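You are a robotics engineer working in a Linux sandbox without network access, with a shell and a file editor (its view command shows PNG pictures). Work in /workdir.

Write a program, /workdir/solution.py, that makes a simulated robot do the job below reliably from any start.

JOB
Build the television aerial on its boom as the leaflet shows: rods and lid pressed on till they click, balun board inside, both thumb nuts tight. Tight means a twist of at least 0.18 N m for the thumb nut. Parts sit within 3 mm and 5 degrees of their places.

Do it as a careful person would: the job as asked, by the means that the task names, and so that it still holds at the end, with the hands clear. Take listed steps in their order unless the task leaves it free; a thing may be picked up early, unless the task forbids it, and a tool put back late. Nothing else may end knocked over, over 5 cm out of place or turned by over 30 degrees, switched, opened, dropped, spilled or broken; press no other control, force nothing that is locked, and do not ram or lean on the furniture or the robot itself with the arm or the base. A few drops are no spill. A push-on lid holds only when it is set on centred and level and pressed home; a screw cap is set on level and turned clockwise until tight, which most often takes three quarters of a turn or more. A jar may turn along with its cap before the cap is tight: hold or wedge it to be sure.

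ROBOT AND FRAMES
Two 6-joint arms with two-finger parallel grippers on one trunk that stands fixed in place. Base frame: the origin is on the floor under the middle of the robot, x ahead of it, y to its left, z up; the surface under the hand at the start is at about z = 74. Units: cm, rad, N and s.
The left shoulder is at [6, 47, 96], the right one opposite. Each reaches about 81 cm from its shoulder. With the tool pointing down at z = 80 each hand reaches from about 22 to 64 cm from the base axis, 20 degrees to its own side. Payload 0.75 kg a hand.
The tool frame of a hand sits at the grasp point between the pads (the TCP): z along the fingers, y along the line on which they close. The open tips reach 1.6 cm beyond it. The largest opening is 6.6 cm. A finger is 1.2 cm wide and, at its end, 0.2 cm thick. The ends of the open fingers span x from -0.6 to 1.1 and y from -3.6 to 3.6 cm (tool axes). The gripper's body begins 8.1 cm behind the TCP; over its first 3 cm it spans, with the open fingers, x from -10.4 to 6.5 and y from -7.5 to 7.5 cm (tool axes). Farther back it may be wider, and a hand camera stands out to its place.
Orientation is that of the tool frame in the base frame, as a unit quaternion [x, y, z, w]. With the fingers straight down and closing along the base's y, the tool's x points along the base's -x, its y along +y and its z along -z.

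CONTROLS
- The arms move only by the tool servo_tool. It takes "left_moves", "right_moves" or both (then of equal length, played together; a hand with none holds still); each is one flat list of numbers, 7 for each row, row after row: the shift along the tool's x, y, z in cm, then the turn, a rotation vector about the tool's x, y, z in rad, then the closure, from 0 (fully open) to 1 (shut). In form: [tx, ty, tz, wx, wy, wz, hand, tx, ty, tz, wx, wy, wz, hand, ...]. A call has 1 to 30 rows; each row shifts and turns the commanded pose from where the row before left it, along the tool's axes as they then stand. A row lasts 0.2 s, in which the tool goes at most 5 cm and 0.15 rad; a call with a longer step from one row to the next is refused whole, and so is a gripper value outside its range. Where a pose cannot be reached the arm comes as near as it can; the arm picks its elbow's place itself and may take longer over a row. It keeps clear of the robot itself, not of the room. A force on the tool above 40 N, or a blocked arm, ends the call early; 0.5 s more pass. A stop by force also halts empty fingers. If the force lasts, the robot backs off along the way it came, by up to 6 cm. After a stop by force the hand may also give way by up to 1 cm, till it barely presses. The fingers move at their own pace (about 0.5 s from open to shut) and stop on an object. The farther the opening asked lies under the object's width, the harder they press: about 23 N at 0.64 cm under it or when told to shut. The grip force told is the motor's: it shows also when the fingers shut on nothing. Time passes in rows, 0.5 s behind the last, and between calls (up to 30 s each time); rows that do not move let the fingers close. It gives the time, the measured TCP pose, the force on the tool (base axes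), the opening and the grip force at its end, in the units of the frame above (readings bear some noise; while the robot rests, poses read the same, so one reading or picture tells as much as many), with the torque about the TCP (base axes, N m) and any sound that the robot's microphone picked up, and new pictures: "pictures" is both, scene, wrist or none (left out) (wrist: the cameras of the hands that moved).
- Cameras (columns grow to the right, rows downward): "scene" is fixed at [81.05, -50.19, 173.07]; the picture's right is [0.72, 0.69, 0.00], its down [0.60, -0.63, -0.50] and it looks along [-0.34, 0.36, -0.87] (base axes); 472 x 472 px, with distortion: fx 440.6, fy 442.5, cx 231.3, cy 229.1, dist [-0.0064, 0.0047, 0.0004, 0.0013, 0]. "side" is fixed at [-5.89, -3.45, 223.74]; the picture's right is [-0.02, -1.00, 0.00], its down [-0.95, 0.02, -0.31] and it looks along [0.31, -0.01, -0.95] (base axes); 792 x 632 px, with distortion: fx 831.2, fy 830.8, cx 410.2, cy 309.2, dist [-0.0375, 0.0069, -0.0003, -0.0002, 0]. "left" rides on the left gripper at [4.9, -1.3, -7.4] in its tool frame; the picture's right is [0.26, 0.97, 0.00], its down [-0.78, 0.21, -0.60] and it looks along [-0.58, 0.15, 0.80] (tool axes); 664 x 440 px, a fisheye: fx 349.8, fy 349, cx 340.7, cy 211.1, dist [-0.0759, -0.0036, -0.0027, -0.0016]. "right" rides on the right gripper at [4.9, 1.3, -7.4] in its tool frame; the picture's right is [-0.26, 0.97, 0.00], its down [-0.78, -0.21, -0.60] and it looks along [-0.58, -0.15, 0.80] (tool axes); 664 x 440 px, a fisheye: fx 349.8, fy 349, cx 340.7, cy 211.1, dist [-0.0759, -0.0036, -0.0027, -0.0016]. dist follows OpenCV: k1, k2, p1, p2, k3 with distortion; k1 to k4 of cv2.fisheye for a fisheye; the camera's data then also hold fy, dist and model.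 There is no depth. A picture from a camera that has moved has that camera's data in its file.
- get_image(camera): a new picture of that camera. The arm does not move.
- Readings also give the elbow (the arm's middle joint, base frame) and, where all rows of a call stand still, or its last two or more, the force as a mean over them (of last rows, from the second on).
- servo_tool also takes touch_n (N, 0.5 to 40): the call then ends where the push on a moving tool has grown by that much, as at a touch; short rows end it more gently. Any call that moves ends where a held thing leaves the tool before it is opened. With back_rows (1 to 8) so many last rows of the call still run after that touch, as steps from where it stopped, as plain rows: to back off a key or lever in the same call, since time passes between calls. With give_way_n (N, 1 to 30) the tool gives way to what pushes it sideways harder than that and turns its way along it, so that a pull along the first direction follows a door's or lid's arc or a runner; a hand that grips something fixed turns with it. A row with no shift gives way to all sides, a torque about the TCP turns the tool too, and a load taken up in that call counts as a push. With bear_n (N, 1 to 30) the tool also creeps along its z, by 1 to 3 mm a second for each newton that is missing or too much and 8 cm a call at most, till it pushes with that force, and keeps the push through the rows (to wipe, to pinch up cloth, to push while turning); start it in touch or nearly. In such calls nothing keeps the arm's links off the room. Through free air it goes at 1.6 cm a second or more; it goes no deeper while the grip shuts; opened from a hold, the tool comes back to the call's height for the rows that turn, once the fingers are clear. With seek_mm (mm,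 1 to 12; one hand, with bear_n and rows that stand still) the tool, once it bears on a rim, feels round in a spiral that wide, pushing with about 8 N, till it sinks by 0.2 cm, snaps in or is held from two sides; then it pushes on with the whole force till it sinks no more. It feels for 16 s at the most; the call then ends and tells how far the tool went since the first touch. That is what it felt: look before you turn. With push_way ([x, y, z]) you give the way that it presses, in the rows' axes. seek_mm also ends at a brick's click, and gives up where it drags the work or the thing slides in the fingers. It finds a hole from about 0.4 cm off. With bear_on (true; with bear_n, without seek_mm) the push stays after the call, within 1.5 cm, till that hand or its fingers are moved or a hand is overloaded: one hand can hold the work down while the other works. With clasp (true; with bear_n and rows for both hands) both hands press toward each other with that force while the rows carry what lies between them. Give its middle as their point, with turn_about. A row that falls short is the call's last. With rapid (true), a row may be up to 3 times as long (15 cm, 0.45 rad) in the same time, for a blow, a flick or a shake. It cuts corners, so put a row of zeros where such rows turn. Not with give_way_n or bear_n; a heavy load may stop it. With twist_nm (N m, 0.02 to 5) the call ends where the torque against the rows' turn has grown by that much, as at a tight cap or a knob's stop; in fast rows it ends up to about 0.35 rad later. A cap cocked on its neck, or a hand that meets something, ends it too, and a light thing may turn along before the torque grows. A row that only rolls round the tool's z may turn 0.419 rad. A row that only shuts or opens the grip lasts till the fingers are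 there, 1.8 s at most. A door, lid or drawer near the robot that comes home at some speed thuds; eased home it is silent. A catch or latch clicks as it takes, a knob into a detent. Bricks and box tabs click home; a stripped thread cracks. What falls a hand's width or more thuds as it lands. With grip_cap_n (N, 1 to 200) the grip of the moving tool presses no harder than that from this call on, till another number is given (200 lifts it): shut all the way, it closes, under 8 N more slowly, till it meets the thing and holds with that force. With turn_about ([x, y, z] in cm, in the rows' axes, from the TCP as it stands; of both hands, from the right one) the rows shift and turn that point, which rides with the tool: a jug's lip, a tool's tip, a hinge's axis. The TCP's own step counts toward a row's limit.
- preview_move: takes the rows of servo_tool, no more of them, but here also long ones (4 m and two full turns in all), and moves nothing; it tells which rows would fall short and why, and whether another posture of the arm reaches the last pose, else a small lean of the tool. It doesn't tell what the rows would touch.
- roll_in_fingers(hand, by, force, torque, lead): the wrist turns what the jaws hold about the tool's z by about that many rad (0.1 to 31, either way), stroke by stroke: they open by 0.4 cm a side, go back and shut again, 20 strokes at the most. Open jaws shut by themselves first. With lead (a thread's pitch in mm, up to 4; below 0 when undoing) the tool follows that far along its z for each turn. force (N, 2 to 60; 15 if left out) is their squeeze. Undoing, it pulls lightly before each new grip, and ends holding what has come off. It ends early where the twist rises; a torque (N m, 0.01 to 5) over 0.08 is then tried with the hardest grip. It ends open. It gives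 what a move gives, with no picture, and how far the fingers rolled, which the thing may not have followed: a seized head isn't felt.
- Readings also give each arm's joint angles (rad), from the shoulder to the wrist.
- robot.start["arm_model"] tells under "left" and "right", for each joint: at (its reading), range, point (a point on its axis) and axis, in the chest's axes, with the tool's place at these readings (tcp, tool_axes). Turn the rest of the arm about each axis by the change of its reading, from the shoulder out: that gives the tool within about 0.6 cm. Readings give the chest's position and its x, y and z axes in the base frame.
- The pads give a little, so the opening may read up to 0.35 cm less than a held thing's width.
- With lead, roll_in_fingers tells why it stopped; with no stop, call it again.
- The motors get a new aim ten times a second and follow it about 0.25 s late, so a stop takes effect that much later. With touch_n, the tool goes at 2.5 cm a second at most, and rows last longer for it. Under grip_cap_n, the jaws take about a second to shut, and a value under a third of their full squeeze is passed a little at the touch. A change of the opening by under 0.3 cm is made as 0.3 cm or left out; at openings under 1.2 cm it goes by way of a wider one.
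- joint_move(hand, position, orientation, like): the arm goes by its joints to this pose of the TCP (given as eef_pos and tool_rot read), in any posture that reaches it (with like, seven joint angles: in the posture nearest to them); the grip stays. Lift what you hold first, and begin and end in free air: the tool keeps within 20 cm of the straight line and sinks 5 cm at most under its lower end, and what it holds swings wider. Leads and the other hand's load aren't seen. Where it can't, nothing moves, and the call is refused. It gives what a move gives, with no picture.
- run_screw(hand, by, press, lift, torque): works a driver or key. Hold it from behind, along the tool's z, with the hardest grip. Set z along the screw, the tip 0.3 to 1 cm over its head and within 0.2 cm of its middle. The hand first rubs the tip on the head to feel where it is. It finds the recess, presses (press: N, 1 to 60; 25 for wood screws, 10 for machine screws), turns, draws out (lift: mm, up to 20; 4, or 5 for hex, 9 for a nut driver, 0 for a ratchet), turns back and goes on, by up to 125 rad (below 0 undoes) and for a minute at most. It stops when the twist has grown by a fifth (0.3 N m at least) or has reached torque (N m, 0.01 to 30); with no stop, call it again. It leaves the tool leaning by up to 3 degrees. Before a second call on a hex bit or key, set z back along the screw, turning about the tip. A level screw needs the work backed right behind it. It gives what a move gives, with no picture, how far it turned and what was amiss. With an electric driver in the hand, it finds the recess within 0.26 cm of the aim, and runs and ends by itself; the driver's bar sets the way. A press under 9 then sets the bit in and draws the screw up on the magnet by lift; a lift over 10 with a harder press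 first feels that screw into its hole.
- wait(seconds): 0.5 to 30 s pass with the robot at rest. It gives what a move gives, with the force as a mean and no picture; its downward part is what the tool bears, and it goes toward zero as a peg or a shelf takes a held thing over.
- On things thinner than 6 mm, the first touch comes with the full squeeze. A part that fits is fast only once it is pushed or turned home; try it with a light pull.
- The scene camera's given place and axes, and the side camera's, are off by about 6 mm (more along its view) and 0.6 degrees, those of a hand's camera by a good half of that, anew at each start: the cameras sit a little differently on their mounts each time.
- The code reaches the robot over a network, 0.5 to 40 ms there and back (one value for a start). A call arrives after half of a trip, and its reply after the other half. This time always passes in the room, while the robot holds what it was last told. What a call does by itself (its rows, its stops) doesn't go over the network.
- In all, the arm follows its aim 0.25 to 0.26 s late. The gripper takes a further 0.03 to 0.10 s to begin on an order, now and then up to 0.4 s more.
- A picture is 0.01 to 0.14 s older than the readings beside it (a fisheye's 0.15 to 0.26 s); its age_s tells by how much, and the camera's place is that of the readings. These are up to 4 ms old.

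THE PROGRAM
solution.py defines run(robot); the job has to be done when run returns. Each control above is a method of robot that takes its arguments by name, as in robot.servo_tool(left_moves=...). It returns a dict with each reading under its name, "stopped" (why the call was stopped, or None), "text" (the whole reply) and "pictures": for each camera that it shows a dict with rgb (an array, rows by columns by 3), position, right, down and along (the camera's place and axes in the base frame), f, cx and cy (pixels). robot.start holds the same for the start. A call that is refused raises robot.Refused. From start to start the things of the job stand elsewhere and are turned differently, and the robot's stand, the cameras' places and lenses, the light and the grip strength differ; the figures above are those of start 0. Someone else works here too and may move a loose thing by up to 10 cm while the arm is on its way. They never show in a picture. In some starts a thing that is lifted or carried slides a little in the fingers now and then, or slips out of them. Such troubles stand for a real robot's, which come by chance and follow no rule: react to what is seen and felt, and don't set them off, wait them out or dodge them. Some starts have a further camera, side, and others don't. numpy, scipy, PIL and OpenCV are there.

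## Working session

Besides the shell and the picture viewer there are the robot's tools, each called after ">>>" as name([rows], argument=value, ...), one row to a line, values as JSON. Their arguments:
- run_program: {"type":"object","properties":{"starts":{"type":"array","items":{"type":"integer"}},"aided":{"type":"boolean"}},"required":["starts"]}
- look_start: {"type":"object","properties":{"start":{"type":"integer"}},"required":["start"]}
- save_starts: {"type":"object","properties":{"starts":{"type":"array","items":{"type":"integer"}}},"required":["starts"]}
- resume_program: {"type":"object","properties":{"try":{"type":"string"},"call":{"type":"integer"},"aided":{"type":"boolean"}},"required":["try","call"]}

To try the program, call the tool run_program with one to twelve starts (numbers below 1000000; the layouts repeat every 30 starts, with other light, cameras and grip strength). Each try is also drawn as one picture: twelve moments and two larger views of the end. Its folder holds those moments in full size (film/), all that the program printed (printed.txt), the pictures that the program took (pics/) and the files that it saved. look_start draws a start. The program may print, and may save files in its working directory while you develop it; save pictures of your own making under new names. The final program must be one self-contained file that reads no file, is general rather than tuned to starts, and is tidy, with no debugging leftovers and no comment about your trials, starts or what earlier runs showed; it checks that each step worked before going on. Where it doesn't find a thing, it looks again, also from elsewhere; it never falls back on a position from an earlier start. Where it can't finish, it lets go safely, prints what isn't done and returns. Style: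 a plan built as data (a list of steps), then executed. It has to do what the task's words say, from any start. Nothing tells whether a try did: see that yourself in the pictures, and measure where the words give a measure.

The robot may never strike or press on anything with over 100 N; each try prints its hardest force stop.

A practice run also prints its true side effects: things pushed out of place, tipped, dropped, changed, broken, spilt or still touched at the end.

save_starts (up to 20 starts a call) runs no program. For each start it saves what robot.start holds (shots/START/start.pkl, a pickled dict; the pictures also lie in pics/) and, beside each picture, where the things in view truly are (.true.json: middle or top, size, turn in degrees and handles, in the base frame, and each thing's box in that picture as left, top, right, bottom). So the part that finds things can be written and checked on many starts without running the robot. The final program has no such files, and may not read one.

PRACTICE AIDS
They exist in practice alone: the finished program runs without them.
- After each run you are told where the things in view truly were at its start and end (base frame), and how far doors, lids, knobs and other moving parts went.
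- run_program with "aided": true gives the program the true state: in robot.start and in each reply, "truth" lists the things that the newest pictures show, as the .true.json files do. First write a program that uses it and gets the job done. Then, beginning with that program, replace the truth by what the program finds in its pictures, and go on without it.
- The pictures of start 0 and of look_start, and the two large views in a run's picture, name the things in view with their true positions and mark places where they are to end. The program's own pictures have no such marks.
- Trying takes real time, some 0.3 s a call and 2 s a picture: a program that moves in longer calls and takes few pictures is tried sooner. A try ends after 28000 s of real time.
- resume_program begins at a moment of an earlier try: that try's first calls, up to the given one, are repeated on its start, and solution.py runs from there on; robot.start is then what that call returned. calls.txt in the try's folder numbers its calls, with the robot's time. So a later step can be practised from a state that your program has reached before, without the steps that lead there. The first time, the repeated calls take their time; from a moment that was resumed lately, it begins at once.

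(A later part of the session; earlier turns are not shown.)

```bash
cd /workdir && cat src/h_spot.py src/i_bench.py
```

```text
# -------------------------------------------------------------- finding things

CELL = 0.4
WORK_AREA = np.array([[-56.0, -23], [56, 29]])
Find = namedtuple('Find', 'T support edges fill')


def merit(find):
    return find.support + find.fill


def evidence(find):
    """How much speaks for a pose against other poses of the same part: one that explains more edges counts for more."""
    return find.support / 2 + find.fill + 0.45 * np.log(max(find.edges * (find.support - 0.25), 10))


def convincing(find):
    return find.support > 0.42 and find.fill > 0.5 and merit(find) > 1.1 and find.edges > 15


def find_board(view):
    """The board's pose from a fixed camera, as a blue rectangle with table around it, and how well it fits."""
    gain = (2 * view.suits[COLOURS.index('blue')].astype(np.float32) - 1) * view.clear
    u, v = np.meshgrid(np.arange(-85, 85, 0.5), np.arange(-50, 50, 0.5))
    inner, outer = (tuple(int(n) for n in size / 0.5 + 1) for size in (BOARD_SIZE, BOARD_SIZE + 8))
    best = None, -np.inf
    for yaw in np.arange(-120, -59, 1.5) * DEG:
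        plane = shifted(turn(Z, yaw), [48, 0, BOARD_TOP])
        points = carry(inv(view.camera) @ plane, np.column_stack([u.ravel(), v.ravel(), 0 * u.ravel()]))
        flat = sample(gain, view.pixels(points)).reshape(u.shape)
        score = 2 * cv2.boxFilter(flat, -1, inner, normalize=False) - cv2.boxFilter(flat, -1, outer, normalize=False)
        at = np.unravel_index(score.argmax(), score.shape)
        if score[at] / np.prod(outer) > best[1]:
            best = plane @ pose([u[at], v[at], 0]), score[at] / np.prod(outer)
    return best


def find_leaflet(view, board):
    """The pose of the leaflet behind the board, as a leaning sheet that is whiter than its surroundings, and how well it fits."""
    tone = cv2.GaussianBlur(np.log(view.rgb[:, :, 2].astype(np.float32) + 10), (0, 0), 0.8) / 0.15
    corners = np.array([s * LEAFLET_WIDTH / 2 * X + up * LEAFLET_SLOPE for s, up in ((-1, 0), (1, 0), (1, 1), (-1, 1))])
    outline = np.linspace(corners, np.roll(corners, 1, 0), 14)[1:-1].reshape(-1, 3)

    def best_of(trials):
        poses = board @ shifted(turn(Z, trials[:, 2] * DEG), trials * [1, 1, 0] - BOARD_THICK * Z)
        score = view.contrast(tone, inv(view.camera) @ poses, outline, 0.98 * outline + 0.01 * LEAFLET_SLOPE, 1.5)
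        return trials[score.argmax()], poses[score.argmax()], score.max()

    rough = [best_of(np.array(list(itertools.product(np.arange(-20, 20, 0.7), np.arange(18, 30, 0.5), [yaw]))))[0]
             for yaw in np.arange(-15, 16, 1.5)]
    nudges = np.array(list(itertools.product([0, -0.3, 0.3], [0, -0.2, 0.2], [0, -0.6, 0.6])))
    return best_of(np.concatenate([trial + nudges for trial in rough]))[1:]


def find_camera_seat(views, mount, doubt):
    """A hand camera's pose in the tool's frame, from the open fingers, which stay dark in all of its views."""
    rgb = np.sort([view.rgb for view in views], axis=0)[-2]
    tone = -cv2.GaussianBlur(np.log(rgb.mean(2, dtype=np.float32) + 10), (0, 0), 1.5) / 0.6
    blades, roots = Shape(finger_blades(OPENING)), Shape(finger_roots(OPENING))
    index, rim = blades.outline(mount[:3, 3])
    index = index[rim & (blades.edge[index, 2] > -2.5)]
    outline, within = blades.edge[index], blades.edge[index] - 0.05 * (blades.side1 + blades.side2)[index]
    camera, tool = Belief(mount, doubt), Belief(np.eye(4))
    for step in (0.08, 0.02):
        seats = camera.T @ pose(step * np.array(list(itertools.product(range(-10, 11), repeat=3))) * [1, 1, 1.8])
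        camera.T = seats[views[0].contrast(tone, inv(seats), outline, within, 3).argmax()]
    fit([Sight(v, camera, blades, tool) for v in views], (5, 4, 3), [Sight(v, camera, roots, tool) for v in views])
    return camera


def covers(view, things):
    return [Sight(view, Belief(view.camera), shape, Belief(T)) for shape, T in things]


def colour_fit(sights, others):
    """How well the pixels that the shape would fill suit its colours, each colour counting alike, and its share in sight."""
    (suited, seen), whole = np.zeros((2, len(COLOURS))), 1e-9
    for sight in sights:
        T, shape, view = relative(sight), sight.shape, sight.view
        p, eye = carry(T, shape.face), inv(T)[:3, 3]
        size = shape.area * np.maximum(-(p * (shape.normal @ T[:3, :3].T)).sum(1), 0) / norm(p) ** 3
        size[size > 0] *= ~shape.hides(eye, (shape.face + 0.03 * shape.normal)[size > 0])
        shown, whole = size * in_sight(sight, p, others), whole + size.sum()
        np.add.at(suited, shape.face_colour, shown * view.suits[(shape.face_colour, *view.index(view.pixels(p)))])
        np.add.at(seen, shape.face_colour, shown)
    weight = 1 / (seen + 0.15 * seen.sum() + 1e-9)
    return weight @ suited / (weight @ seen + 1e-9), seen.sum() / whole


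def appraise(sights, others, support, edges):
    return Find(sights[0].body.T, support @ edges / max(edges.sum(), 1e-6), edges.sum(), colour_fit(sights, others)[0])


def settled(kind, T):
    """The pose (board's frame) to which a part that is put at T tips over the edge of the board or of the boom's foot."""
    shape, tilts = kind.shape, np.array([(x, y, 0) for x in (0, -1, 1) for y in (0, -1, 1)]) * 2.5 * DEG
    for _ in range(14):
        middle = carry(T, shape.middle)
        poses = shifted(pose(R=rot(tilts)) @ shifted(T, -middle), middle)
        p = carry(poses, shape.cloud)
        lifts = (ground(p) - p[..., 2]).max(1)
        best = (lifts + 0.1 * norm(tilts)).argmin()
        T = raised(poses[best], lifts[best])
        if best == 0:
            break
    return T


def refine(kind, T, views, board, known, level=True, jolt=None):
    """Fits a part that lies about at T to the nearest of the views; a jolt (in shares of the doubt) sets where it begins."""
    corners = carry(inv(board) @ T, kind.shape.corners)
    level = level and np.ptp(ground(corners[corners[:, 2] < corners[:, 2].min() + 1.1])) == 0
    A = adjoint(inv(T) @ pose(carry(T, kind.shape.centre)))
    body = Belief(T, A @ (spread([0.4, 0.4, 0.12], [1, 1, 5]) if level else spread(0.4, [8, 8, 5])) @ A.T)
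    views = [v for v in views if v.usable(v.pixels(carry(inv(v.camera) @ T, kind.shape.face[::7]))).mean() > 0.25]
    views = sorted(views, key=lambda v: norm(v.camera[:3, 3] - T[:3, 3]))[:4]
    if not views:
        return Find(T, 0, 0, 0)
    sights = [Sight(v, Belief(v.camera), kind.shape, body) for v in views]
    others = [cover for v in views for cover in covers(v, known)]
    scale = views[0].focal[0] / norm(views[0].camera[:3, 3] - T[:3, 3])
    if jolt is not None:
        body.T = T @ exp6(np.linalg.cholesky(body.covariance) @ jolt)
    elif not level or scale > 18:
        search(sights, body, count=60, most=100, worth=0.3 * scale ** 2)
    return appraise(sights, others, *fit(sights, (10, 6, 4, 3) if scale > 18 else (6, 4, 3), others))


def best_fit(kind, starts, views, board, known):
    """The best of the fits from these poses, after the most promising ones have had a second go."""
    finds = sorted((refine(kind, T, views, board, known) for T in starts), key=evidence)
    return max(finds + [refine(kind, find.T, views, board, known) for find in finds[-2:] if merit(find) > 0.8], key=evidence)


class Scan:
    """Tries a part at every place of a patch of the work area, by its colours in the views."""

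    def __init__(self, views, board, patch):
        self.views, self.board, self.pixels = views, board, {}
        x, y = np.meshgrid(*(np.arange(a, b, CELL) for a, b in patch.T), indexing='ij')
        self.grid = np.stack([x, y, ground(np.stack([x, y], -1))], -1)

    def layer(self, colour, level, masks):
        """How well the places at this height suit the colour, from -1 to 1; near views count more."""
        if level not in self.pixels:
            seen = [carry(inv(v.camera) @ self.board, self.grid.reshape(-1, 3) + level * CELL * Z) for v in self.views]
            self.pixels[level] = [(np.ravel_multi_index(v.index(v.pixels(p)), v.clear.shape).astype(np.int32),
                                   np.minimum(35 / norm(p), 2).astype(np.float32)) for v, p in zip(self.views, seen)]
        gain, total = 0, 0.25
        for view, mask, (index, near) in zip(self.views, masks, self.pixels[level]):
            weight = near * mask.take(index)
            gain, total = gain + weight * (2 * view.suits[colour].take(index).astype(np.float32) - 1), total + weight
        return (gain / total).reshape(self.grid.shape[:2])

    def candidates(self, kind, known, places, each):
        """For each of the likeliest places, the likeliest poses there."""
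        masks = [v.clear & ~v.covered(known, 1) for v in self.views]
        pad, (n, m) = int(2 * kind.shape.radius / CELL), self.grid.shape[:2]
        layer = functools.cache(lambda colour, level: np.pad(self.layer(colour, level, masks), pad))
        scores, poses = [], []
        for rest, (core, colours) in zip(kind.rests, kind.cores):
            for T in kind.attitudes(rest, 7.5 if kind.shape.radius > 5 else 15):
                cells = np.round(carry(T, core) / CELL).astype(int) + [pad, pad, 0]
                scores.append(sum(layer(c, k)[i:i + n, j:j + m] for (i, j, k), c in zip(cells.tolist(), colours)) / len(core))
                poses.append(T)
        scores, poses = np.array(scores), np.array(poses)
        same_rest = norm(poses[:, None, 2, :3] - poses[:, 2, :3]) < 0.01
        best = scores.max(0)
        for _ in range(places):
            at = np.unravel_index(best.argmax(), best.shape)
            least, near = max(best[at] - 0.3, -0.2), norm(self.grid[..., :2] - self.grid[at][:2]) < 2.8
            if best[at] < least:
                return
            best[near], local, group = -1, scores[:, near], []
            top = local.max(1)
            while len(group) < each and top.max() >= least:
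                k = top.argmax()
                group.append(self.board @ settled(kind, shifted(poses[k], self.grid[near][local[k].argmax()])))
                top = np.where(gap(poses, poses[k])[1] < 25 * DEG, -1, top - 0.06 * same_rest[k])
            yield group

    def parts(self, kind, number, known, spare=3):
        """Up to so many parts of this kind that the views show beyond doubt, besides the known things; and unsure finds."""
        finds = [best_fit(kind, group, self.views, self.board, known) for group in self.candidates(kind, known, number + spare, 8)]
        sure, unsure = [], []
        for find in sorted(finds, key=merit, reverse=True):
            if not any(overlap(kind.shape, find.T, *thing) for thing in known + [(kind.shape, t.T) for t in sure]):
                (sure if convincing(find) else unsure).append(find)
        return sure[:number], [find for find in unsure if merit(find) > 0.8]


def overlap(shape, T, other, P):
    """Whether a fair share of one shape lies inside the other."""
    return (other.depths(carry(inv(P) @ T, shape.face)).min(1) < 0.15).mean() > 0.2


# ------------------------------------------------------- what is on the bench

DOWN = turn(Y, np.pi)
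# Views for the first survey: the spot looked at (toward the arm's own side, away from the robot), heading, distance.
SURVEY = [(12, -7, 0, 36), (36, -7, 60, 34), (36, 8, 150, 34), (12, 8, -60, 34), (22, 0, -120, 30), (4, 0, 100, 30)]


class Setback(Exception):
    """A step did not work out, and may be tried anew."""


class Part:
    def __init__(self, kind, T):
        self.kind, self.T = kind, T
        self.fitted = self.doubted = self.vetted = False


@functools.cache
def looking_attitudes():
    leans = [0 * X] + [rot(toward * DEG * Z) @ X * lean * DEG for lean in (15, 30, 45) for toward in range(0, 360, 30)]
    return np.concatenate([pose(R=rot(lean)) @ turn(Z, np.arange(0, 360, 30) * DEG) @ DOWN for lean in leans])


class Bench:
    """Keeps track of the board, the boom and the parts, and of the arms' errors, by pictures."""

    def __init__(self, picture):
        view = View(picture)
        self.board, blueness = find_board(view)
        leaflet, contrast = find_leaflet(view, self.board)
        self.certainty = min(blueness / 0.2, contrast / 0.55)
        self.fixtures, self.parts = [(BOOM, self.board), (LEAFLET, leaflet)], []
        self.sky = Space(raised(self.board, 12.5), [(LEAFLET, raised(leaflet, 8))])

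    def things(self, *but):
        return self.fixtures + [(p.kind.shape, p.T) for p in self.parts if p not in but]

    def space(self, *but, more=()):
        return Space(self.board, self.things(*but) + list(more))

    def loose(self, kind=None):
        return [p for p in self.parts if kind in (None, p.kind) and not p.fitted]

    def vantage(self, arm, target, heading, distance):
        """A tool pose, high above everything, from which the hand's camera looks down on the target."""
        eye, attitudes = arm.mount[:3, 3], looking_attitudes()
        gaze = unit(5.4 * Z - eye)
        wanted = rot(-arm.sign * heading * DEG * Z) @ ((target - arm.shoulder) * [1, 1, 0])
        cost = angle(attitudes[:, :3, :3] @ gaze, -Z) + 0.7 * angle(-attitudes[:, :3, 0] * [1, 1, 0], wanted)
        tools = shifted(attitudes, target - carry(attitudes, eye + distance * gaze))[cost.argsort()]
        return next((T for T in tools[np.isfinite(strain(arm, tools))] if self.sky.clearance(hand_solid(OPENING), T) > 1.4), None)

    @staticmethod
    def picture(arm):
        view = View(arm.stand_still(pictures='wrist')['pictures'][arm.side])
        view.q, view.opening = arm.q, arm.width
        return view

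    @staticmethod
    def mask_fingers(arm, view):
        view.clear &= ~view.silhouette(finger_blades(view.opening) + finger_roots(view.opening), inv(arm.seat), 4)

    def register(self, arm, view, others=(), seed=0):
        """Finds the camera's true pose from the board and the boom, and learns the arm's errors from it."""
        slope = arm.camera_slope(view.q)
        expected = slope @ arm.doubt @ slope.T
        camera, board = Belief(arm.camera_at(view.q), expected), Belief(self.board)
        blur = view.focal[0] * np.sqrt(np.trace(expected[3:, 3:]) + np.trace(expected[:3, :3]) / 30 ** 2)
        boom = Sight(view, camera, BOOM, board)
        if blur > 10:
            search([Sight(view, camera, BORDER, board), boom], camera, most=400, worth=300, seed=seed)
        hidden = [Sight(view, camera, shape, Belief(T)) for shape, T in others]
        support, edges = fit([Sight(view, camera, BOARD, board), boom], (12, 8, 5, 3), hidden)
        arm.learn(slope, expected, log6(inv(camera.prior) @ camera.T), camera.covariance)
        view.camera = camera.T
        return (2 * support - 1) @ edges

    def calibrate(self, arm, views):
        """Finds the camera's seat from the open fingers, then the errors that best explain all the views."""
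        camera = find_camera_seat(views, arm.mount, arm.doubt[SEAT, SEAT])
        arm.error[SEAT], arm.doubt[SEAT, SEAT] = log6(inv(arm.mount) @ camera.T), camera.covariance + spread(0.02, 0.05)
        for view in views:
            self.mask_fingers(arm, view)
        before, outcomes = (arm.error, arm.doubt), []

        def go_through(order, seed):
            score = 0
            for view in order:
                arm.forget(100)
                score += self.register(arm, view, seed=seed)
            return score

        for seed in range(2 * len(views)):
            arm.error, arm.doubt = before
            order = views[seed // 2:] + views[:seed // 2]
            outcomes.append((go_through(order[::-1] if seed % 2 else order, seed), arm.error, arm.doubt))
        _, arm.error, doubt = max(outcomes, key=lambda outcome: outcome[0])
        arm.doubt = doubt + 0.01 * before[1]
        score = go_through(views, 0)
        for view in views:
            view.discount(self.board)
        return score

    def look(self, arm, view=None, held=None):
        """Places a picture of this hand's camera, and notes which parts are no longer where they lay."""
        view = view or self.picture(arm)
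        self.mask_fingers(arm, view)
        self.register(arm, view, self.things()[1:])
        view.discount(self.board)
        sights = covers(view, self.things())
        for part, sight in zip(self.parts, sights[len(self.fixtures):]):
            if not part.fitted and part is not held and norm(view.camera[:3, 3] - part.T[:3, 3]) < 35:
                fill, share = colour_fit([sight], sights)
                part.doubted |= share > 0.6 and fill < 0.22
        return view

    def sightings(self, views, spots):
        """In how many of the views each spot (board's frame) shows well."""
        count = np.zeros(len(spots))
        for view in views:
            p = carry(inv(view.camera) @ self.board, spots)
            count += (view.clear & ~view.covered(self.things()))[view.index(view.pixels(p))] * ramp(norm(p), 50, 35)
        return count

    def take_stock(self, views, missing, patch=WORK_AREA):
        """Adds those of the missing parts (kind: number) that the views show; gives the places of unsure finds."""
        scan, hints = Scan(views, self.board, patch), []
        for kind, number in missing.items():
            sure, unsure = scan.parts(kind, number, self.things())
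            self.parts += [Part(kind, find.T) for find in sure]
            hints += [find.T[:3, 3] for find in unsure[:2 * (number - len(sure))]]
        return hints

    def place_exactly(self, part, view):
        """Corrects a lying part's pose from a close view; False where the part is not there."""
        kind, known, at = part.kind, self.things(part), carry(inv(self.board) @ part.T, part.kind.shape.middle)[:2]

        def attempt(T, **options):
            find = refine(kind, T, [view], self.board, known, **options)
            return find._replace(T=kind.twin(find.T, part.T))

        def likelihood(find):
            far, turned = gap(part.T @ pose(kind.shape.centre), find.T @ pose(kind.shape.centre))
            return evidence(find) - 0.05 * min(far, 2) - 0.12 * min(turned, 1)

        group = next(Scan([view], self.board, at + [[-2], [2]]).candidates(kind, known, 1, 8), [])
        best = max([attempt(part.T, jolt=np.zeros(6))] + [attempt(T) for T in [part.T] + group], key=likelihood)
        for k, jolt in enumerate(0.7 * np.random.default_rng(0).normal(size=(40, 6))):
            if merit(best) > 1.85 - 0.02 * k and k > 3:
                break
            level = k % 4 < 2
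            rival = attempt(attempt(part.T if k % 2 else best.T, level=level, jolt=jolt).T, level=level, jolt=np.zeros(6))
            if likelihood(rival) > likelihood(best) + (0.005 if level else 0.05 + 0.5 * angle(rival.T[2, :3], best.T[2, :3])):
                best = rival
        part.T, part.doubted = (best.T, False) if convincing(best) else (part.T, True)
        return not part.doubted

    def find_on_seat(self, part, view, seat):
        """How the part truly sits, where it has just been let go."""
        A = adjoint(pose(part.kind.shape.centre))
        sights = [Sight(view, Belief(view.camera), part.kind.shape, Belief(seat, A @ spread(0.2, 2.5) @ A.T))]
        others = covers(view, self.things(part))
        return appraise(sights, others, *fit(sights, (8, 5, 4, 3), others, faith=0.1))

    def find_hold(self, arm, view, kind, hold):
        """The pose in the tool's frame of a part that was held at hold and may have slid; None where it is not seen."""
        view.camera = arm.camera_at(view.q)
        view.discount(self.board)
        camera, pinch = Belief(arm.seat), pose(FINGERTIP - 0.4 * Z)
        A = adjoint(inv(hold) @ pinch)
        fingers = [Sight(view, camera, Solid(finger_blades(view.opening) + finger_roots(view.opening)), Belief(np.eye(4)))]

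        def attempt(T, slack, reaches):
            body = Belief(T, A @ spread([0.1 * slack, 0.04, 0.1 * slack], [0.8, 1.5 * slack, 0.8]) @ A.T)
            sights = [Sight(view, camera, kind.shape, body)]
            return appraise(sights, fingers, *fit(sights, reaches, fingers, faith=0.1))

        def likelihood(find):
            far, turned = gap(inv(hold) @ pinch, inv(find.T) @ pinch)
            return find.support + 0.5 * find.fill - 0.1 * far - 0.25 * turned

        slides = pose(np.array(list(itertools.product(np.arange(-0.9, 1, 0.3), [0], np.arange(-0.9, 1, 0.3)))))
        starts = [hold]
        for pivot in np.array([0, -7, 7, -16, 16, -28, 28, -42, 42]) * DEG:
            poses = pinch @ slides @ turn(Y, pivot) @ inv(pinch) @ hold
            starts += list(poses[colour_score(Sight(view, camera, kind.shape, Belief(poses))).argsort()[-2:]])
        rough = sorted((attempt(T, 3, (12, 7, 4)) for T in starts), key=likelihood)[-3:]
        moved = max((attempt(attempt(find.T, 3, (8, 5)).T, 2, (4, 3)) for find in rough), key=likelihood)
        kept = attempt(hold, 1.2, (5, 4, 3))
        best = moved if likelihood(moved) > likelihood(kept) + 0.03 else kept
        return best if convincing(best) or best.support > 0.7 and best.fill > 0.3 else None
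```

```bash
cd /workdir && cat src/g_plan.py
```

```text
# ------------------------------------------------------- free room and routes

MOST_LEAN, LONGEST_REACH, MAP_SIZE = 62 * DEG, 59.9, (260, 140)
MARGINS = 3.8, 2.4, 1.2
# Where a carry may begin or end: the part's pose, the space around it, and the (arm, grasp) that holds it already.
End = namedtuple('End', 'T around hand', defaults=[None])
Hop = namedtuple('Hop', 'arm grasp source target')
Chain = namedtuple('Chain', 'first hops cost')


def ground(p):
    """The height of the boom's foot, the board or the table under points in the board's frame."""
    (low, high), p = np.transpose(FOOT), p[..., :2]
    on_foot = ((p > low[:2]) & (p < high[:2])).all(-1)
    return np.where((np.abs(p) < BOARD_SIZE / 2).all(-1), on_foot * high[2], -BOARD_THICK)


class Space:
    """The room that the table, the board and the given things (shape, pose) leave."""

    def __init__(self, board, things):
        self.board, self.back = board, inv(board)
        self.cloud = np.vstack([carry(board, BOARD.edge)] + [carry(T, shape.cloud) for shape, T in things])

    def clearance(self, body, T, floor=True, most=1.5):
        p = carry(self.back @ T, body.corners)
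        above = (p[:, 2] - ground(p)).min() + 0.15 if floor else most
        return min(above, body.clearance((self.cloud - T[:3, 3]) @ T[:3, :3], most))

    def arm_clearance(self, arm, q, T, width, most=1.5):
        hand, wrist = hand_solid(width), T[:3, 3] - HAND_LENGTH * T[:3, 2]
        room = self.clearance(hand, T, most=most)
        if wrist[2] < BOARD_TOP + 24:
            forearm, p = arm.links(q)[2][:3, 3] - wrist, self.cloud - wrist
            room = min(room, norm(p - np.outer(np.clip(p @ forearm / FOREARM ** 2, 0, 1), forearm)).min() - 4.5)
        if min(T[0, 3], wrist[0]) < 36 and T[2, 3] < 95:
            room = min(room, ROBOT_BODY.clearance(np.vstack(carry(np.array([T, arm.forward(q)]), hand.cloud)), most + 1) - 0.8)
        return room

    def rooms(self, arm, q, T, width, load, most=1.5):
        """The room around the arm, and around its load (shape, pose in the tool's frame)."""
        return np.array([self.arm_clearance(arm, q, T, width, most),
                         self.clearance(load[0], T @ load[1], most=most) if load else most])

    def free(self, arm, q, need, width, load=None):
        """Whether the arm and its load have the needed room in all these postures."""
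        if np.isnan(q).any():
            return False
        tools, need = arm.tool_at(q), np.broadcast_to(need, (len(q), 2))
        return all((self.rooms(arm, q[i], tools[i], width, load, max(*need[i], 0) + 0.1) > need[i]).all()
                   for i in sorted(range(len(q)), key=lambda i: (i + 2) % 5))

    def speeds(self, arm, width, load, q):
        """How fast (cm a row) these postures may be passed: the less room, the slower."""
        rooms = [self.rooms(arm, joints, T, width, load, 4).min() for joints, T in zip(q, arm.tool_at(q))]
        return np.clip(1.3 * np.array(rooms), 1.4, FULL_SPEED)

    def ways_out(self, arm, T):
        home = unit((arm.shoulder - T[:3, 3]) * [1, 1, 0])
        return [unit(way) for way in (Z + 0.15 * home, Z - 2 * T[:3, 2], Z + home, Z - X, 0.4 * Z - X, 0.4 * Z + X)]

    def way_out(self, arm, T, width, load=None):
        """A direction in which the tool can leave this pose, or None."""
        steps = np.array([[1], [2], [4], [6.5], [9], [12]])
        need = np.minimum(self.rooms(arm, arm.joints_for(T), T, width, load), 0.35) + 0.07 * (steps - 1.2)
        return next((way for way in self.ways_out(arm, T)
                     if self.free(arm, arm.joints_for(shifted(T, steps * way)), need, width, load)), None)

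    def lift(self, arm, T, width, load):
        """The shifts by which a part is best lifted, if need be sideways from under something; or None."""
        way = self.way_out(arm, T, width, load)
        if way is not None:
            return np.outer([1, 2], way)
        least = np.minimum(self.rooms(arm, arm.joints_for(T), T, width, load), 0.3) - 0.03
        ways = list(carry(turn(Z, np.arange(12) * np.pi / 6), -X))
        for length in (3, 6, 9, 12):
            shifts = {tuple(way): np.outer(np.arange(0, length + 1, 1.5), way) + 0.7 * Z for way in ways}
            ways = [way for way, d in shifts.items() if self.free(arm, arm.joints_for(shifted(T, d[-3:])), least, width, load)]
            for way in ways:
                if self.way_out(arm, shifted(T, shifts[way][-1]), width, load) is not None:
                    return shifts[way]
        return None

    def route(self, arm, start, end, width, load=None):
        """Postures that lead from one posture to another, with as wide a margin as can be had, and no higher than needed."""
        ends = [(q, arm.tool_at(q)) for q in (start, end)]
        tight = [(T, self.rooms(arm, q, T, width, load, MARGINS[0])) for q, T in ends]

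        def clear(a, b, margin, cap, slope):
            """Whether the way from a to b keeps the margin, which near the route's ends may be as small as it is there."""
            if np.isnan([a, b]).any():
                return False
            q, need = postures_between(a, b, 2.5), margin * np.array([1, 0.8])
            for T, room in tight:
                far, turned = gap(arm.tool_at(q), T)
                need = np.minimum(need, np.minimum(room, cap) - 0.1 + slope * np.maximum(far + 8 * turned - 1, 0)[:, None])
            return self.free(arm, q, need, width, load)

        def exits(q, T):
            """Straight ways out of a posture, by the height that they reach."""
            found = [(T[2, 3], [q])]
            for way in self.ways_out(arm, T):
                knots = [q]
                for step in arm.joints_for(shifted(T, np.outer(np.arange(3, 28, 3), way))):
                    if not clear(knots[-1], step, 1.1, 0.35, 0.07):
                        break
                    knots = knots + [step]
                    found.append((T[2, 3] + 3 * (len(knots) - 1) * way[2], knots))
            return found

        if clear(start, end, MARGINS[0], MARGINS[0], 0.3):
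            return [end]
        pairs = sorted(itertools.product(*(exits(*e) for e in ends)),
                       key=lambda p: len(p[0][1]) + len(p[1][1]) + 0.25 * abs(p[0][0] - p[1][0]))
        for margin in MARGINS:
            tried = Counter()
            for (za, out), (zb, back) in pairs:
                key = round(za / 3), round(zb / 3)
                tried[key] += 1
                if tried[key] < (2 if margin == MARGINS[0] else 4) and clear(out[-1], back[-1], margin, margin, 0.08 * margin):
                    return out[1:] + back[::-1]
        return None

    def sweep(self, arm, T, width):
        """How far the hand, at T, can roll back (negative) and forth without touching anything."""
        def limit(sense):
            angles = sense * np.arange(0.1, 2.45, 0.1)
            postures = arm.joints_for(T @ turn(Z, angles))
            return sense * 0.1 * next((k for k, q in enumerate(postures) if not self.free(arm, q[None], 0.25, width)), len(angles))

        return limit(-1), limit(1)

    @staticmethod
    def cells(p):
        """The index of points (board's frame) in a map of the work area."""
        return tuple(np.clip(p[..., k] / 0.5 + n / 2 + 0.5, 0, n - 1).astype(int) for k, n in enumerate(MAP_SIZE))

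    def heights(self):
        p, heights = carry(self.back, self.cloud), np.zeros(MAP_SIZE, np.float32)
        np.maximum.at(heights, self.cells(p), p[:, 2])
        return cv2.dilate(heights, np.ones((3, 3), np.uint8))

    def overhead(self, points, T):
        """How high the lowest of the points, carried by each pose, lies above whatever is under it."""
        batches = (carry(self.back @ batch, points) for batch in np.array_split(T, len(T) // 2000 + 1))
        return np.concatenate([(p[..., 2] - self.heights[self.cells(p)]).min(-1) for p in batches])

    def open_places(self, kind, arms, near, count):
        """Poses in which the part could lie on the board, clear of things and well within reach, with their costs."""
        x, y = (a.ravel() for a in np.meshgrid(np.arange(-40.5, 41, 1.5), np.arange(-13.5, 13, 1.5)))
        grid = np.column_stack([x, y, 0 * x])
        lying = [kind.attitudes(rest, 15) for rest in kind.rests]
        lying, odd = np.concatenate(lying), np.repeat(np.arange(len(lying)) >= kind.common, [len(T) for T in lying])
        distance = 0.5 * cv2.distanceTransform((self.heights < 0.3).astype(np.uint8), cv2.DIST_L2, 5)
        outline = carry(lying, kind.shape.cloud[np.unique((kind.shape.cloud / 2.5).round(), axis=0, return_index=True)[1]])
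        room = distance[self.cells(grid[:, None, None] + outline)].min(-1)
        far = np.array([norm(carry(self.board, grid)[:, :2] - arm.shoulder[:2]) for arm in arms])
        cost = 0.4 * np.maximum(6.5 - distance[self.cells(grid)], 0) + 0.15 * np.maximum(far.min(0) - 52, 0)
        cost += 0.02 * norm(grid[:, None] - carry(self.back, near)).min(1) + 0.4 * (np.abs(y) > 12.5)
        cost = cost + 100 * (room.max(1) < 1.3)
        places, costs = [np.zeros((0, 4, 4))], [[]]
        for k in range(count):
            i = (cost + (k % 3 > 0) * 0.3 * np.maximum(far.max(0) - 56, 0)).argmin()
            if cost[i] < 100:
                fits = room[i] >= 1.3
                places.append(self.board @ shifted(lying[fits], grid[i]))
                costs.append(cost[i] + 1.5 * ramp(room[i, fits], 3, 1.3) + 8 * odd[fits])
                cost[norm(grid - grid[i]) < (2.9 if count < 50 else 2)] += 100
        return np.concatenate(places), np.concatenate(costs)


def strain(arm, T):
    """How awkward these tool poses are for the arm; infinite where it cannot take them."""
    q = arm.joints_for(T)
    reach = norm(T[..., :3, 3] - HAND_LENGTH * T[..., :3, 2] - arm.stand(arm.error)[:3] @ np.r_[arm.shoulder, 1])
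    cost = 1.5 * (angle(T[..., :3, 2], -Z) / (45 * DEG)) ** 2 + 3 * ramp(reach, 55, 60) ** 2
    cost += 2 * ramp(np.minimum(q - JOINT_LOW, JOINT_HIGH - q).min(-1), 0.3, 0) + 0.1 * np.abs(q[..., 5])
    return np.where(np.isnan(cost) | (reach > LONGEST_REACH), np.inf, cost)


def swung(P, grasp, share=1):
    """The pose of a part that lay at P, once the fingers have turned it by this share of the grasp's skew."""
    pinch = carry(P @ grasp.T, FINGERTIP)
    return shifted(turn(Z, share * grasp.skew) @ shifted(P, -pinch), pinch)


def makeshift_grasps(arms, kind, source, most):
    """The few best of the makeshift holds that can be had where the part lies; a bare rod may be taken askew."""
    P, found = source.T, []
    grasps = [g._replace(skew=skew * DEG, penalty=g.penalty + abs(skew) / 8) for g in kind.grasps
              if g.penalty >= MAKESHIFT and -(P @ g.T)[2, 2] > np.cos(MOST_LEAN)
              for skew in (range(-48, 49, 12) if g.width < 1 and abs((P @ g.T)[2, 1]) < 0.3 else [0])]
    if not grasps:
        return []
    tools = P @ np.array([g.T for g in grasps])
    pinches = carry(tools, FINGERTIP)
    tools = shifted(turn(Z, np.array([g.skew for g in grasps])) @ shifted(tools, -pinches), pinches)

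    def fitting(grasp, T):
        """The grasp with an opening that passes the rod, where there is room for that and for the rod's swing."""
        for opening in (2.2, 3.0, 4.0) if grasp.skew else [grasp.opening]:
            if source.around.clearance(hand_solid(opening), T) < 0.2:
                return None
            if hand_solid(opening).clearance(carry(inv(T) @ P, kind.shape.cloud)) > (0.3 if grasp.skew else 0):
                swing = [swung(P, grasp, share) for share in (0.5, 1) if grasp.skew]
                if all(source.around.clearance(kind.shape, raised(S, 0.1), floor=False) > 0.2 for S in swing):
                    return grasp._replace(opening=opening)
                return None

    for arm in arms:
        cost = strain(arm, tools) + [g.penalty for g in grasps]
        found += itertools.islice(filter(None, (fitting(grasps[i], tools[i]) for i in cost.argsort()[:np.isfinite(cost).sum()])), most)
    return found


def plan_hops(arms, kind, sources, goals, space, shunned=(), harder=False):
    """The cheapest chain of carries that takes a part from one of the sources to one of the goals, or else just aside.

    In between, the part is set down on the board to be taken anew. Places and holds form a graph, whose links are
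    checked for room only when a chain uses them."""
    ends, first, fixed = sources + goals, len(sources), len(sources) + len(goals)
    spots, budget = (80, 800) if harder else (24, 400)
    places, toll = space.open_places(kind, arms, np.array([end.T[:3, 3] for end in ends]), spots)
    places, toll = np.concatenate([[end.T for end in ends], places]), np.r_[np.zeros(fixed), toll / 2]
    is_goal = (np.arange(len(places)) >= first) & (np.arange(len(places)) < fixed)
    grasps = [g for g in kind.grasps if g.penalty < MAKESHIFT]
    owner = [-1] * len(grasps)
    for k, source in enumerate(sources):
        grasps += [source.hand[1]] if source.hand else makeshift_grasps(arms, kind, source, spots // first)
        owner += [k] * (len(grasps) - len(owner))
    held, owner = np.array([g.T for g in grasps]), np.array(owner)
    limit = np.where(is_goal[:, None], [(g.lean or -1) * DEG for g in grasps], MOST_LEAN)
    allowed = -places[:, 2, :3] @ held[:, :3, 2].T > np.where(limit < 0, 2, np.cos(limit))
    for k, source in enumerate(sources):
        allowed[k] = (owner == k) | allowed[k] & (owner < 0) & (source.hand is None)
    at, by = np.nonzero(allowed)
    tools, keep = places[at] @ held[by], at < fixed
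    for i in np.flatnonzero(owner[by] == at):
        tools[i] = swung(places[at[i]], grasps[by[i]]) @ held[by[i]]
    for opening in {g.opening for g in grasps}:
        these = np.array([g.opening == opening for g in grasps])[by]
        keep[these] |= space.overhead(hand_solid(opening).corners, tools[these]) > 0.04
    at, by, tools = at[keep], by[keep], tools[keep]
    base = 5 + toll[at] + np.array([g.penalty for g in grasps])[by] / 2
    cost = np.array([base + strain(arm, tools) * np.where(is_goal[at], 2, 1) for arm in arms])
    if sources[0].hand:
        cost[:, at == 0] = [[5 if arm is sources[0].hand[0] else np.inf] for arm in arms]
    side, link = np.nonzero(np.isfinite(cost))
    size = len(places) + len(arms) * len(grasps)
    graph = csr_matrix((cost[side, link], (at[link], len(places) + side * len(grasps) + by[link])), shape=(size, size))

    def parts(node):
        k, g = divmod(node - len(places), len(grasps))
        return arms[k], grasps[g]

    def extra_cost(place, node):
        """What a link costs on top for want of room."""
        if place < first and sources[place].hand:
            return 0
        arm, grasp = parts(node)
        P = swung(places[place], grasp, place < first)
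        T, load = P @ grasp.T, (kind.shape, inv(grasp.T))
        around = ends[place].around if place < fixed else space
        opening = min(grasp.opening, grasp.width + 0.8) if is_goal[place] else grasp.opening
        q = arm.joints_for(np.array([T, T @ pose(-2.5 * Z)]))
        if np.isnan(q).any() or not around.free(arm, q[1:], 0.25, opening):
            return np.inf
        room = around.arm_clearance(arm, q[0], T, opening)
        if room < 0.2 or place >= fixed and around.clearance(kind.shape, raised(P, 0.1), floor=False) < 0.8:
            return np.inf
        if around.way_out(arm, T @ pose(-2.5 * Z), opening) is None:
            return np.inf
        caged = around.way_out(arm, raised(T, kind.gates[0] + 0.4 if is_goal[place] else 0), grasp.width, load) is None
        if caged and not (harder and place < first and around.lift(arm, T, grasp.width, load) is not None):
            return np.inf
        return 4 * ramp(room, 0.5, 0.2) + 2 * caged + 6 * sum(a is arm and max(gap(S, T)) < 0.5 for a, S in shunned)

    checked = set()
    for _ in range(budget):
        far, before, _ = dijkstra(graph, False, range(first), True, min_only=True, limit=200)
        targets = far[first:fixed if goals else len(places)]
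        if not np.isfinite(targets).any():
            return None
        chain = [first + targets.argmin()]
        while chain[0] >= first:
            chain.insert(0, before[chain[0]])
        links = [(min(pair), max(pair)) for pair in zip(chain, chain[1:])]
        fresh = [link for link in sorted(links) if link not in checked]
        if not fresh:
            hops = [Hop(*parts(node), places[a], places[b]) for a, node, b in zip(chain[::2], chain[1::2], chain[2::2])]
            return Chain(chain[0], hops, far[chain[-1]])
        for link in fresh:
            checked.add(link)
            graph[link] += extra_cost(*link)
    return None


def plan_harder(*problem, **options):
    return plan_hops(*problem, **options) or plan_hops(*problem, **options, harder=True)
```

```bash
cd /workdir && cat src/f_arm.py
```

```text
# ---------------------------------------------------------------------- arms

UPPER_ARM, FOREARM, HAND_LENGTH = np.array([6.0, 0, 30]), 30.0, 19.97
JOINT_LOW = np.array([-2.0, -1.5, 0.5, -2.9, 0.25, -2.95])
JOINT_HIGH = np.array([2.0, 1.2, 2.9, 2.9, 2.12, 2.95])

# An arm's errors: its stand (shift, turn), its joints' zeros, their give under load, its camera's seat,
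# and a rest at the tool that only holds near the present posture.
STAND, ZEROS, GIVE, SEAT, DRIFT = (slice(6 * k, 6 * k + 6) for k in range(5))
ERROR_SPREAD = np.r_[1.5, 1.5, 0.7, np.r_[0.5, 0.5, 1.0, 1.5, 1.5, 1.5, 4, 4, 4, 0, 0.1, 0.2, 0.6, 0.6, 0] * DEG,
                     0.2, 0.2, 0.4, np.full(3, 0.25 * DEG), np.full(3, 0.09), np.full(3, 0.18 * DEG)]
# A joint rests off its command by its sag (rad for each N m) and by friction against the way that it came (rad, and
# more for each N m); a joint that has been moved scatters about that place.
SAG, FRICTION = 1e-3 * np.array([0, 3.05, 3.0, 10, 11, 0]), 1e-3 * np.array([4.4, 0.5, 6, 1.5, 1.5, 3])
BINDING, SCATTER = 1e-3 * np.array([0, 1.7, 0, 0, 0, 0]), 1e-3 * np.array([1.3, 2, 2, 0, 0, 0])
COMPLIANCE = 1e-3 * np.array([3.5, 3.8, 3.5, 11, 11.5, 0])
LEVERS = np.array([50.0, 50, 35, 20, 20, 10])
FULL_SPEED = 4.4


def postures_between(a, b, step):
    """From after a up to b, so that the hand goes about so many cm from one to the next."""
    return np.linspace(a, b, int(norm((b - a) * LEVERS) / step) + 2)[1:]


class Kinematics:
    """An arm's joints and poses, as it reads them and as they truly are."""

    def __init__(self, start, side):
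        self.side, self.sign = side, -1 if side == 'left' else 1
        self.shoulder = np.add(start['chest position'], start['arm_model'][side]['point'][1])
        self.mount = inv(self.read_pose(start)) @ camera_pose(start['pictures'][side])
        self.error, self.doubt = np.zeros(len(ERROR_SPREAD)), np.diag(ERROR_SPREAD ** 2)

    def read_pose(self, reply):
        return pose(reply[self.side + '_eef_pos'], Rotation.from_quat(reply[self.side + '_tool_rot']).as_matrix())

    def links(self, q):
        """The frames after each joint; the last one lies at the grasp point."""
        q = np.moveaxis(q, -1, 0)
        moves = [(self.shoulder, self.sign * Z), (0 * Z, Y), (UPPER_ARM, Y), (FOREARM * Z, self.sign * Z),
                 (0 * Z, Y), (HAND_LENGTH * Z, self.sign * Z)]
        return list(itertools.accumulate((shifted(turn(axis, a), p) for (p, axis), a in zip(moves, q)), np.matmul))

    def forward(self, q):
        return self.links(q)[-1]

    def inverse(self, T):
        """The joints for a pose, elbow up; NaN where it lies out of reach."""
        wrist = T[..., :3, 3] - HAND_LENGTH * T[..., :3, 2] - self.shoulder
        heading, out, up = np.arctan2(wrist[..., 1], wrist[..., 0]), norm(wrist[..., :2]), wrist[..., 2]
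        length, crook, far = norm(UPPER_ARM), np.arctan2(UPPER_ARM[0], UPPER_ARM[2]), norm(wrist)
        cosine = (length ** 2 + far ** 2 - FOREARM ** 2) / (2 * length * far)
        upper = np.arctan2(out, up) - np.arccos(np.minimum(cosine, 1))
        fore = np.arctan2(out - length * np.sin(upper), up - length * np.cos(upper))
        M = (turn(Y, -fore) @ turn(Z, -heading) @ T)[..., :3, :3]
        q = np.stack([self.sign * heading, upper - crook, fore - upper + crook,
                      self.sign * np.arctan2(M[..., 1, 2], M[..., 0, 2]), np.arccos(np.clip(M[..., 2, 2], -1, 1)),
                      self.sign * np.arctan2(M[..., 2, 1], -M[..., 2, 0])], axis=-1)
        return np.where(cosine[..., None] > 1, np.nan, q)

    @staticmethod
    def loads(q):
        """Roughly, the torque of the arm's own weight on each joint (N m)."""
        _, upper, elbow, roll, pitch, _ = np.moveaxis(q, -1, 0)
        out, up = np.sin(upper + elbow), np.cos(upper + elbow)
        at_elbow = 3.4 * out + 0.66 * (out * np.cos(pitch) + up * np.sin(pitch) * np.cos(roll))
        at_roll = -0.66 * out * np.sin(pitch) * np.sin(roll)
        at_pitch = 0.66 * (up * np.sin(pitch) + out * np.cos(pitch) * np.cos(roll))
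        return np.stack([0 * out, at_elbow + 6.2 * np.sin(upper + 0.2), at_elbow, at_roll, at_pitch, 0 * out], axis=-1)

    def stand(self, error):
        return pose(self.shoulder) @ exp6(error[..., STAND]) @ pose(-self.shoulder)

    def tool_at(self, q, error=None):
        """Where the tool truly is when the joints read q."""
        e = self.error if error is None else error
        return self.stand(e) @ self.forward(q + e[..., ZEROS] + e[..., GIVE] * self.loads(q)) @ exp6(e[..., DRIFT])

    def camera_at(self, q, error=None):
        e = self.error if error is None else error
        return self.tool_at(q, e) @ self.mount @ exp6(e[..., SEAT])

    def joints_for(self, T):
        """The readings at which the tool truly is at T; NaN where that is beyond a joint's range."""
        true = self.inverse(inv(self.stand(self.error)) @ T @ inv(exp6(self.error[DRIFT])))
        q = true - self.error[ZEROS]
        q = q - self.error[GIVE] * self.loads(q)
        fits = ((q > JOINT_LOW) & (q < JOINT_HIGH)).all(-1, keepdims=True)
        return np.where(fits, q, np.nan)

    def camera_slope(self, q):
        """How the camera's pose changes with each of the errors."""
        nudged = self.camera_at(q, self.error + 1e-4 * np.eye(len(self.error)))
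        return log6(inv(self.camera_at(q)) @ nudged).T / 1e-4

    def learn(self, slope, expected, seen, left):
        """Kalman step: a pose with this slope and expected covariance was seen off by so much, with what is left."""
        gain = self.doubt @ slope.T @ np.linalg.inv(expected)
        self.error = self.error + gain @ seen
        self.doubt = self.doubt - gain @ (expected - left) @ gain.T

    def forget(self, travel):
        """Lets the local rest fade as the arm moves on."""
        keep = np.ones(len(self.error))
        keep[DRIFT] = np.exp(-0.1 - travel / 25)
        self.error = self.error * keep
        self.doubt = self.doubt * np.outer(keep, keep) + np.diag((1 - keep ** 2) * ERROR_SPREAD ** 2)

    @property
    def seat(self):
        """The camera's pose in the tool's frame."""
        return self.mount @ exp6(self.error[SEAT])


class Arm(Kinematics):
    """Moves an arm whose joints trail their command by friction."""

    def __init__(self, robot, side):
        super().__init__(robot.start, side)
        self.robot, self.closure, self.bias, self.in_step, self.clicked = robot, 0.0, np.zeros(6), False, False
        self.take(robot.start)
        self.command = self.q.copy()

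    def take(self, reply):
        def own(name):
            return np.array(reply[f'{self.side}_{name}'])

        self.q = 0.6 * np.delete(own('joint angles'), 2) + 0.4 * self.inverse(self.read_pose(reply))
        self.reply, self.width, self.force, self.torque = reply, own('width'), own('ft_force'), own('wrist_torque')
        self.twist = abs(self.torque @ self.read_pose(reply)[:3, 2])
        self.clicked |= any(sound in str(reply.get('heard')) for sound in ('snap', 'click'))
        return reply

    @property
    def tool(self):
        return self.tool_at(self.q)

    def trail(self, q, way):
        """How far the joints rest from their command after moving this way."""
        loads = self.loads(q)
        return SAG * loads - way * (FRICTION + BINDING * np.abs(loads)) + self.bias

    def lose_step(self):
        """Notes that the robot has moved the command on its own."""
        self.command, self.in_step = self.q - self.trail(self.q, 0), False

    def reset_command(self, command):
        """Sets the command anew, to a posture close by; that also clears the drift that rows of steps leave in it."""
        T = self.forward(command)
        try:
            reply = self.robot.joint_move(hand=self.side, position=T[:3, 3].tolist(), like=np.insert(self.q, 2, 0).tolist(),
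                                          orientation=Rotation.from_matrix(T[:3, :3]).as_quat().tolist())
        except self.robot.Refused:
            return self.play([command])
        self.command, self.in_step = command, True
        if self.take(reply)['stopped']:
            self.lose_step()
        return self.in_step

    def regain_step(self):
        """Where the command is not known, sets it to where the arm rests; the hand must be in free air."""
        if not self.in_step:
            self.reset_command(self.q - self.trail(self.q, 0))

    def servo(self, steps, **options):
        rows = np.column_stack([steps, np.full(len(steps), self.closure)])
        return self.take(self.robot.servo_tool(**{self.side + '_moves': rows.ravel().tolist()}, **options))

    def stand_still(self, rows=1, **options):
        return self.servo(np.zeros((rows, 6)), **options)

    def set_opening(self, width, **options):
        self.closure = float(np.clip(1 - width / OPENING, 0, 1))
        return self.stand_still(**options)

    def roll(self, by, pace=0.4, **options):
        """Turns the last joint alone, about the tool's z; False where a stop came first."""
        rows = int(abs(by) / pace) + 1
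        if self.servo(np.tile(np.r_[0, 0, 0, Z * by / rows], (rows, 1)), **options)['stopped']:
            self.lose_step()
            return False
        self.command = self.command + np.r_[0, 0, 0, Z * by * self.sign]
        return True

    def play(self, commands, **options):
        """Sends the command through these postures, in steps no longer than a row may be."""
        knots = np.vstack([self.command, commands])
        far, turned = gap(self.forward(knots[:-1]), self.forward(knots[1:]))
        parts = np.maximum(np.ceil(np.maximum(far / 4.85, turned / 0.143)), 1).astype(int)
        poses = self.forward(np.vstack([knots[:1]] + [np.linspace(a, b, n + 1)[1:] for a, b, n in zip(knots, knots[1:], parts)]))
        steps = log6(inv(poses[:-1]) @ poses[1:])
        for first in range(0, len(steps), 30):
            reply = self.servo(steps[first:first + 30], **options)
            if reply['stopped'] or 'out of reach' in reply['text']:
                self.lose_step()
                return False
        self.command = knots[-1]
        return True

    def follow(self, postures, speed=FULL_SPEED, slack=0.03, **options):
        """Goes through the postures, easing in and out, with the command ahead of each joint by its friction.

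        The speed, in cm a row, is a number or a function of the postures. The waist is left at ease, so that it does not
        creep, where it would move the hand by less than the slack."""
        knots = np.vstack([self.q, postures])
        fine = np.vstack([knots[:1]] + [postures_between(a, b, 2.5) for a, b in zip(knots, knots[1:])])
        far, turned = gap(self.forward(fine[:-1]), self.forward(fine[1:]))
        if callable(speed):
            gone = np.cumsum(far + 10 * turned)
            speed = (speed(fine[1:]) + 0.5 * np.abs(gone - gone[:, None])).min(1)
        along = np.r_[0, np.cumsum(np.maximum(far / speed, turned / np.minimum(speed / 15, 0.13)) + 1e-9)]
        rows = np.arange(int(np.ceil(along[-1] + (2 if along[-1] > 1 else 0))))
        pace = np.minimum(np.minimum((rows + 1) / 2, (rows[::-1] + 0.5) / 2), 1)
        path = np.column_stack([np.interp(np.cumsum(pace) / pace.sum() * along[-1], along, joint) for joint in fine.T])
        driven, way, commands = np.ptp(knots, axis=0) * LEVERS > np.r_[slack, np.full(5, 0.03)], np.zeros(6), []
        for a, b in zip(np.vstack([self.q, path]), path):
            way = np.where(driven & (np.abs(b - a) > 1e-6), np.sign(b - a), way)
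            commands.append(np.where(way, b - self.trail(b, way), np.r_[self.q[0], self.command[1:]]))
        travel = norm(np.ptp(knots, axis=0) * LEVERS)
        self.forget(travel)
        self.bias = self.bias * np.exp(-travel / 30)
        return self.play(commands, **options)

    def line(self, T, speed=1.2, **options):
        """Takes the tool straight to T."""
        steps = max(1, int(gap(self.tool, T)[0] / 1.5))
        postures = self.joints_for(blend(self.tool, T, np.arange(1, steps + 1) / steps))
        return not np.isnan(postures).any() and self.follow(postures, speed, **options)

    def press(self, T, force, point, rows=2):
        """Leans on the work with this force, straight down at a point of the tool, which is at T."""
        goal = self.joints_for(T)
        heights = carry(self.forward(goal + 1e-4 * np.eye(7, 6)), point)[:, 2]
        levers = (heights[:6] - heights[6]) / 1e-4 / 100
        sinking = self.joints_for(raised(T, -0.1)) - goal
        way = np.sign(sinking) * (np.abs(sinking) * LEVERS > 0.03)
        command = goal - self.trail(goal, way) - COMPLIANCE * levers * force
        return not np.isnan(command).any() and self.play(np.vstack([np.linspace(self.command, command, rows + 1)[1:], command, command]))

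    def settle(self, T, within=0.12, tries=3, point=FINGERTIP, upright=1.0):
        """Nudges as few of the heavy joints as will do, till a point of the tool rests where it would with the tool at T.

        An error in height counts by the weight upright."""
        def miss(q):
            tool = self.tool_at(q)
            return np.concatenate([(carry(tool, point) - carry(T, point)) * [1, 1, upright],
                                   9 * rotvec(tool[..., :3, :3] @ T[:3, :3].T)], axis=-1)

        for _ in range(tries):
            off, options = miss(self.q), []
            if norm(off) < within:
                break
            for heavy in itertools.product([0, 1], repeat=3):
                slope = (miss(self.q + 1e-4 * np.diag(heavy + (1, 1, 1))) - off).T / 1e-4
                nudge = -np.linalg.solve(slope.T @ slope + np.eye(6), slope.T @ off)
                options.append((np.sum((off + slope @ nudge) ** 2) + np.sum((slope * SCATTER) ** 2), nudge))
            nudge = min(options, key=lambda option: option[0])[1]
            goal, way = self.q + nudge, np.sign(nudge) * (np.abs(nudge) > 5e-4)
            if not self.reset_command(goal - self.trail(goal, way)):
                return False
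            self.bias = self.bias + 0.25 * np.clip(self.q - goal, -0.008, 0.008)
        return norm(miss(self.q)) < 4 * within
```

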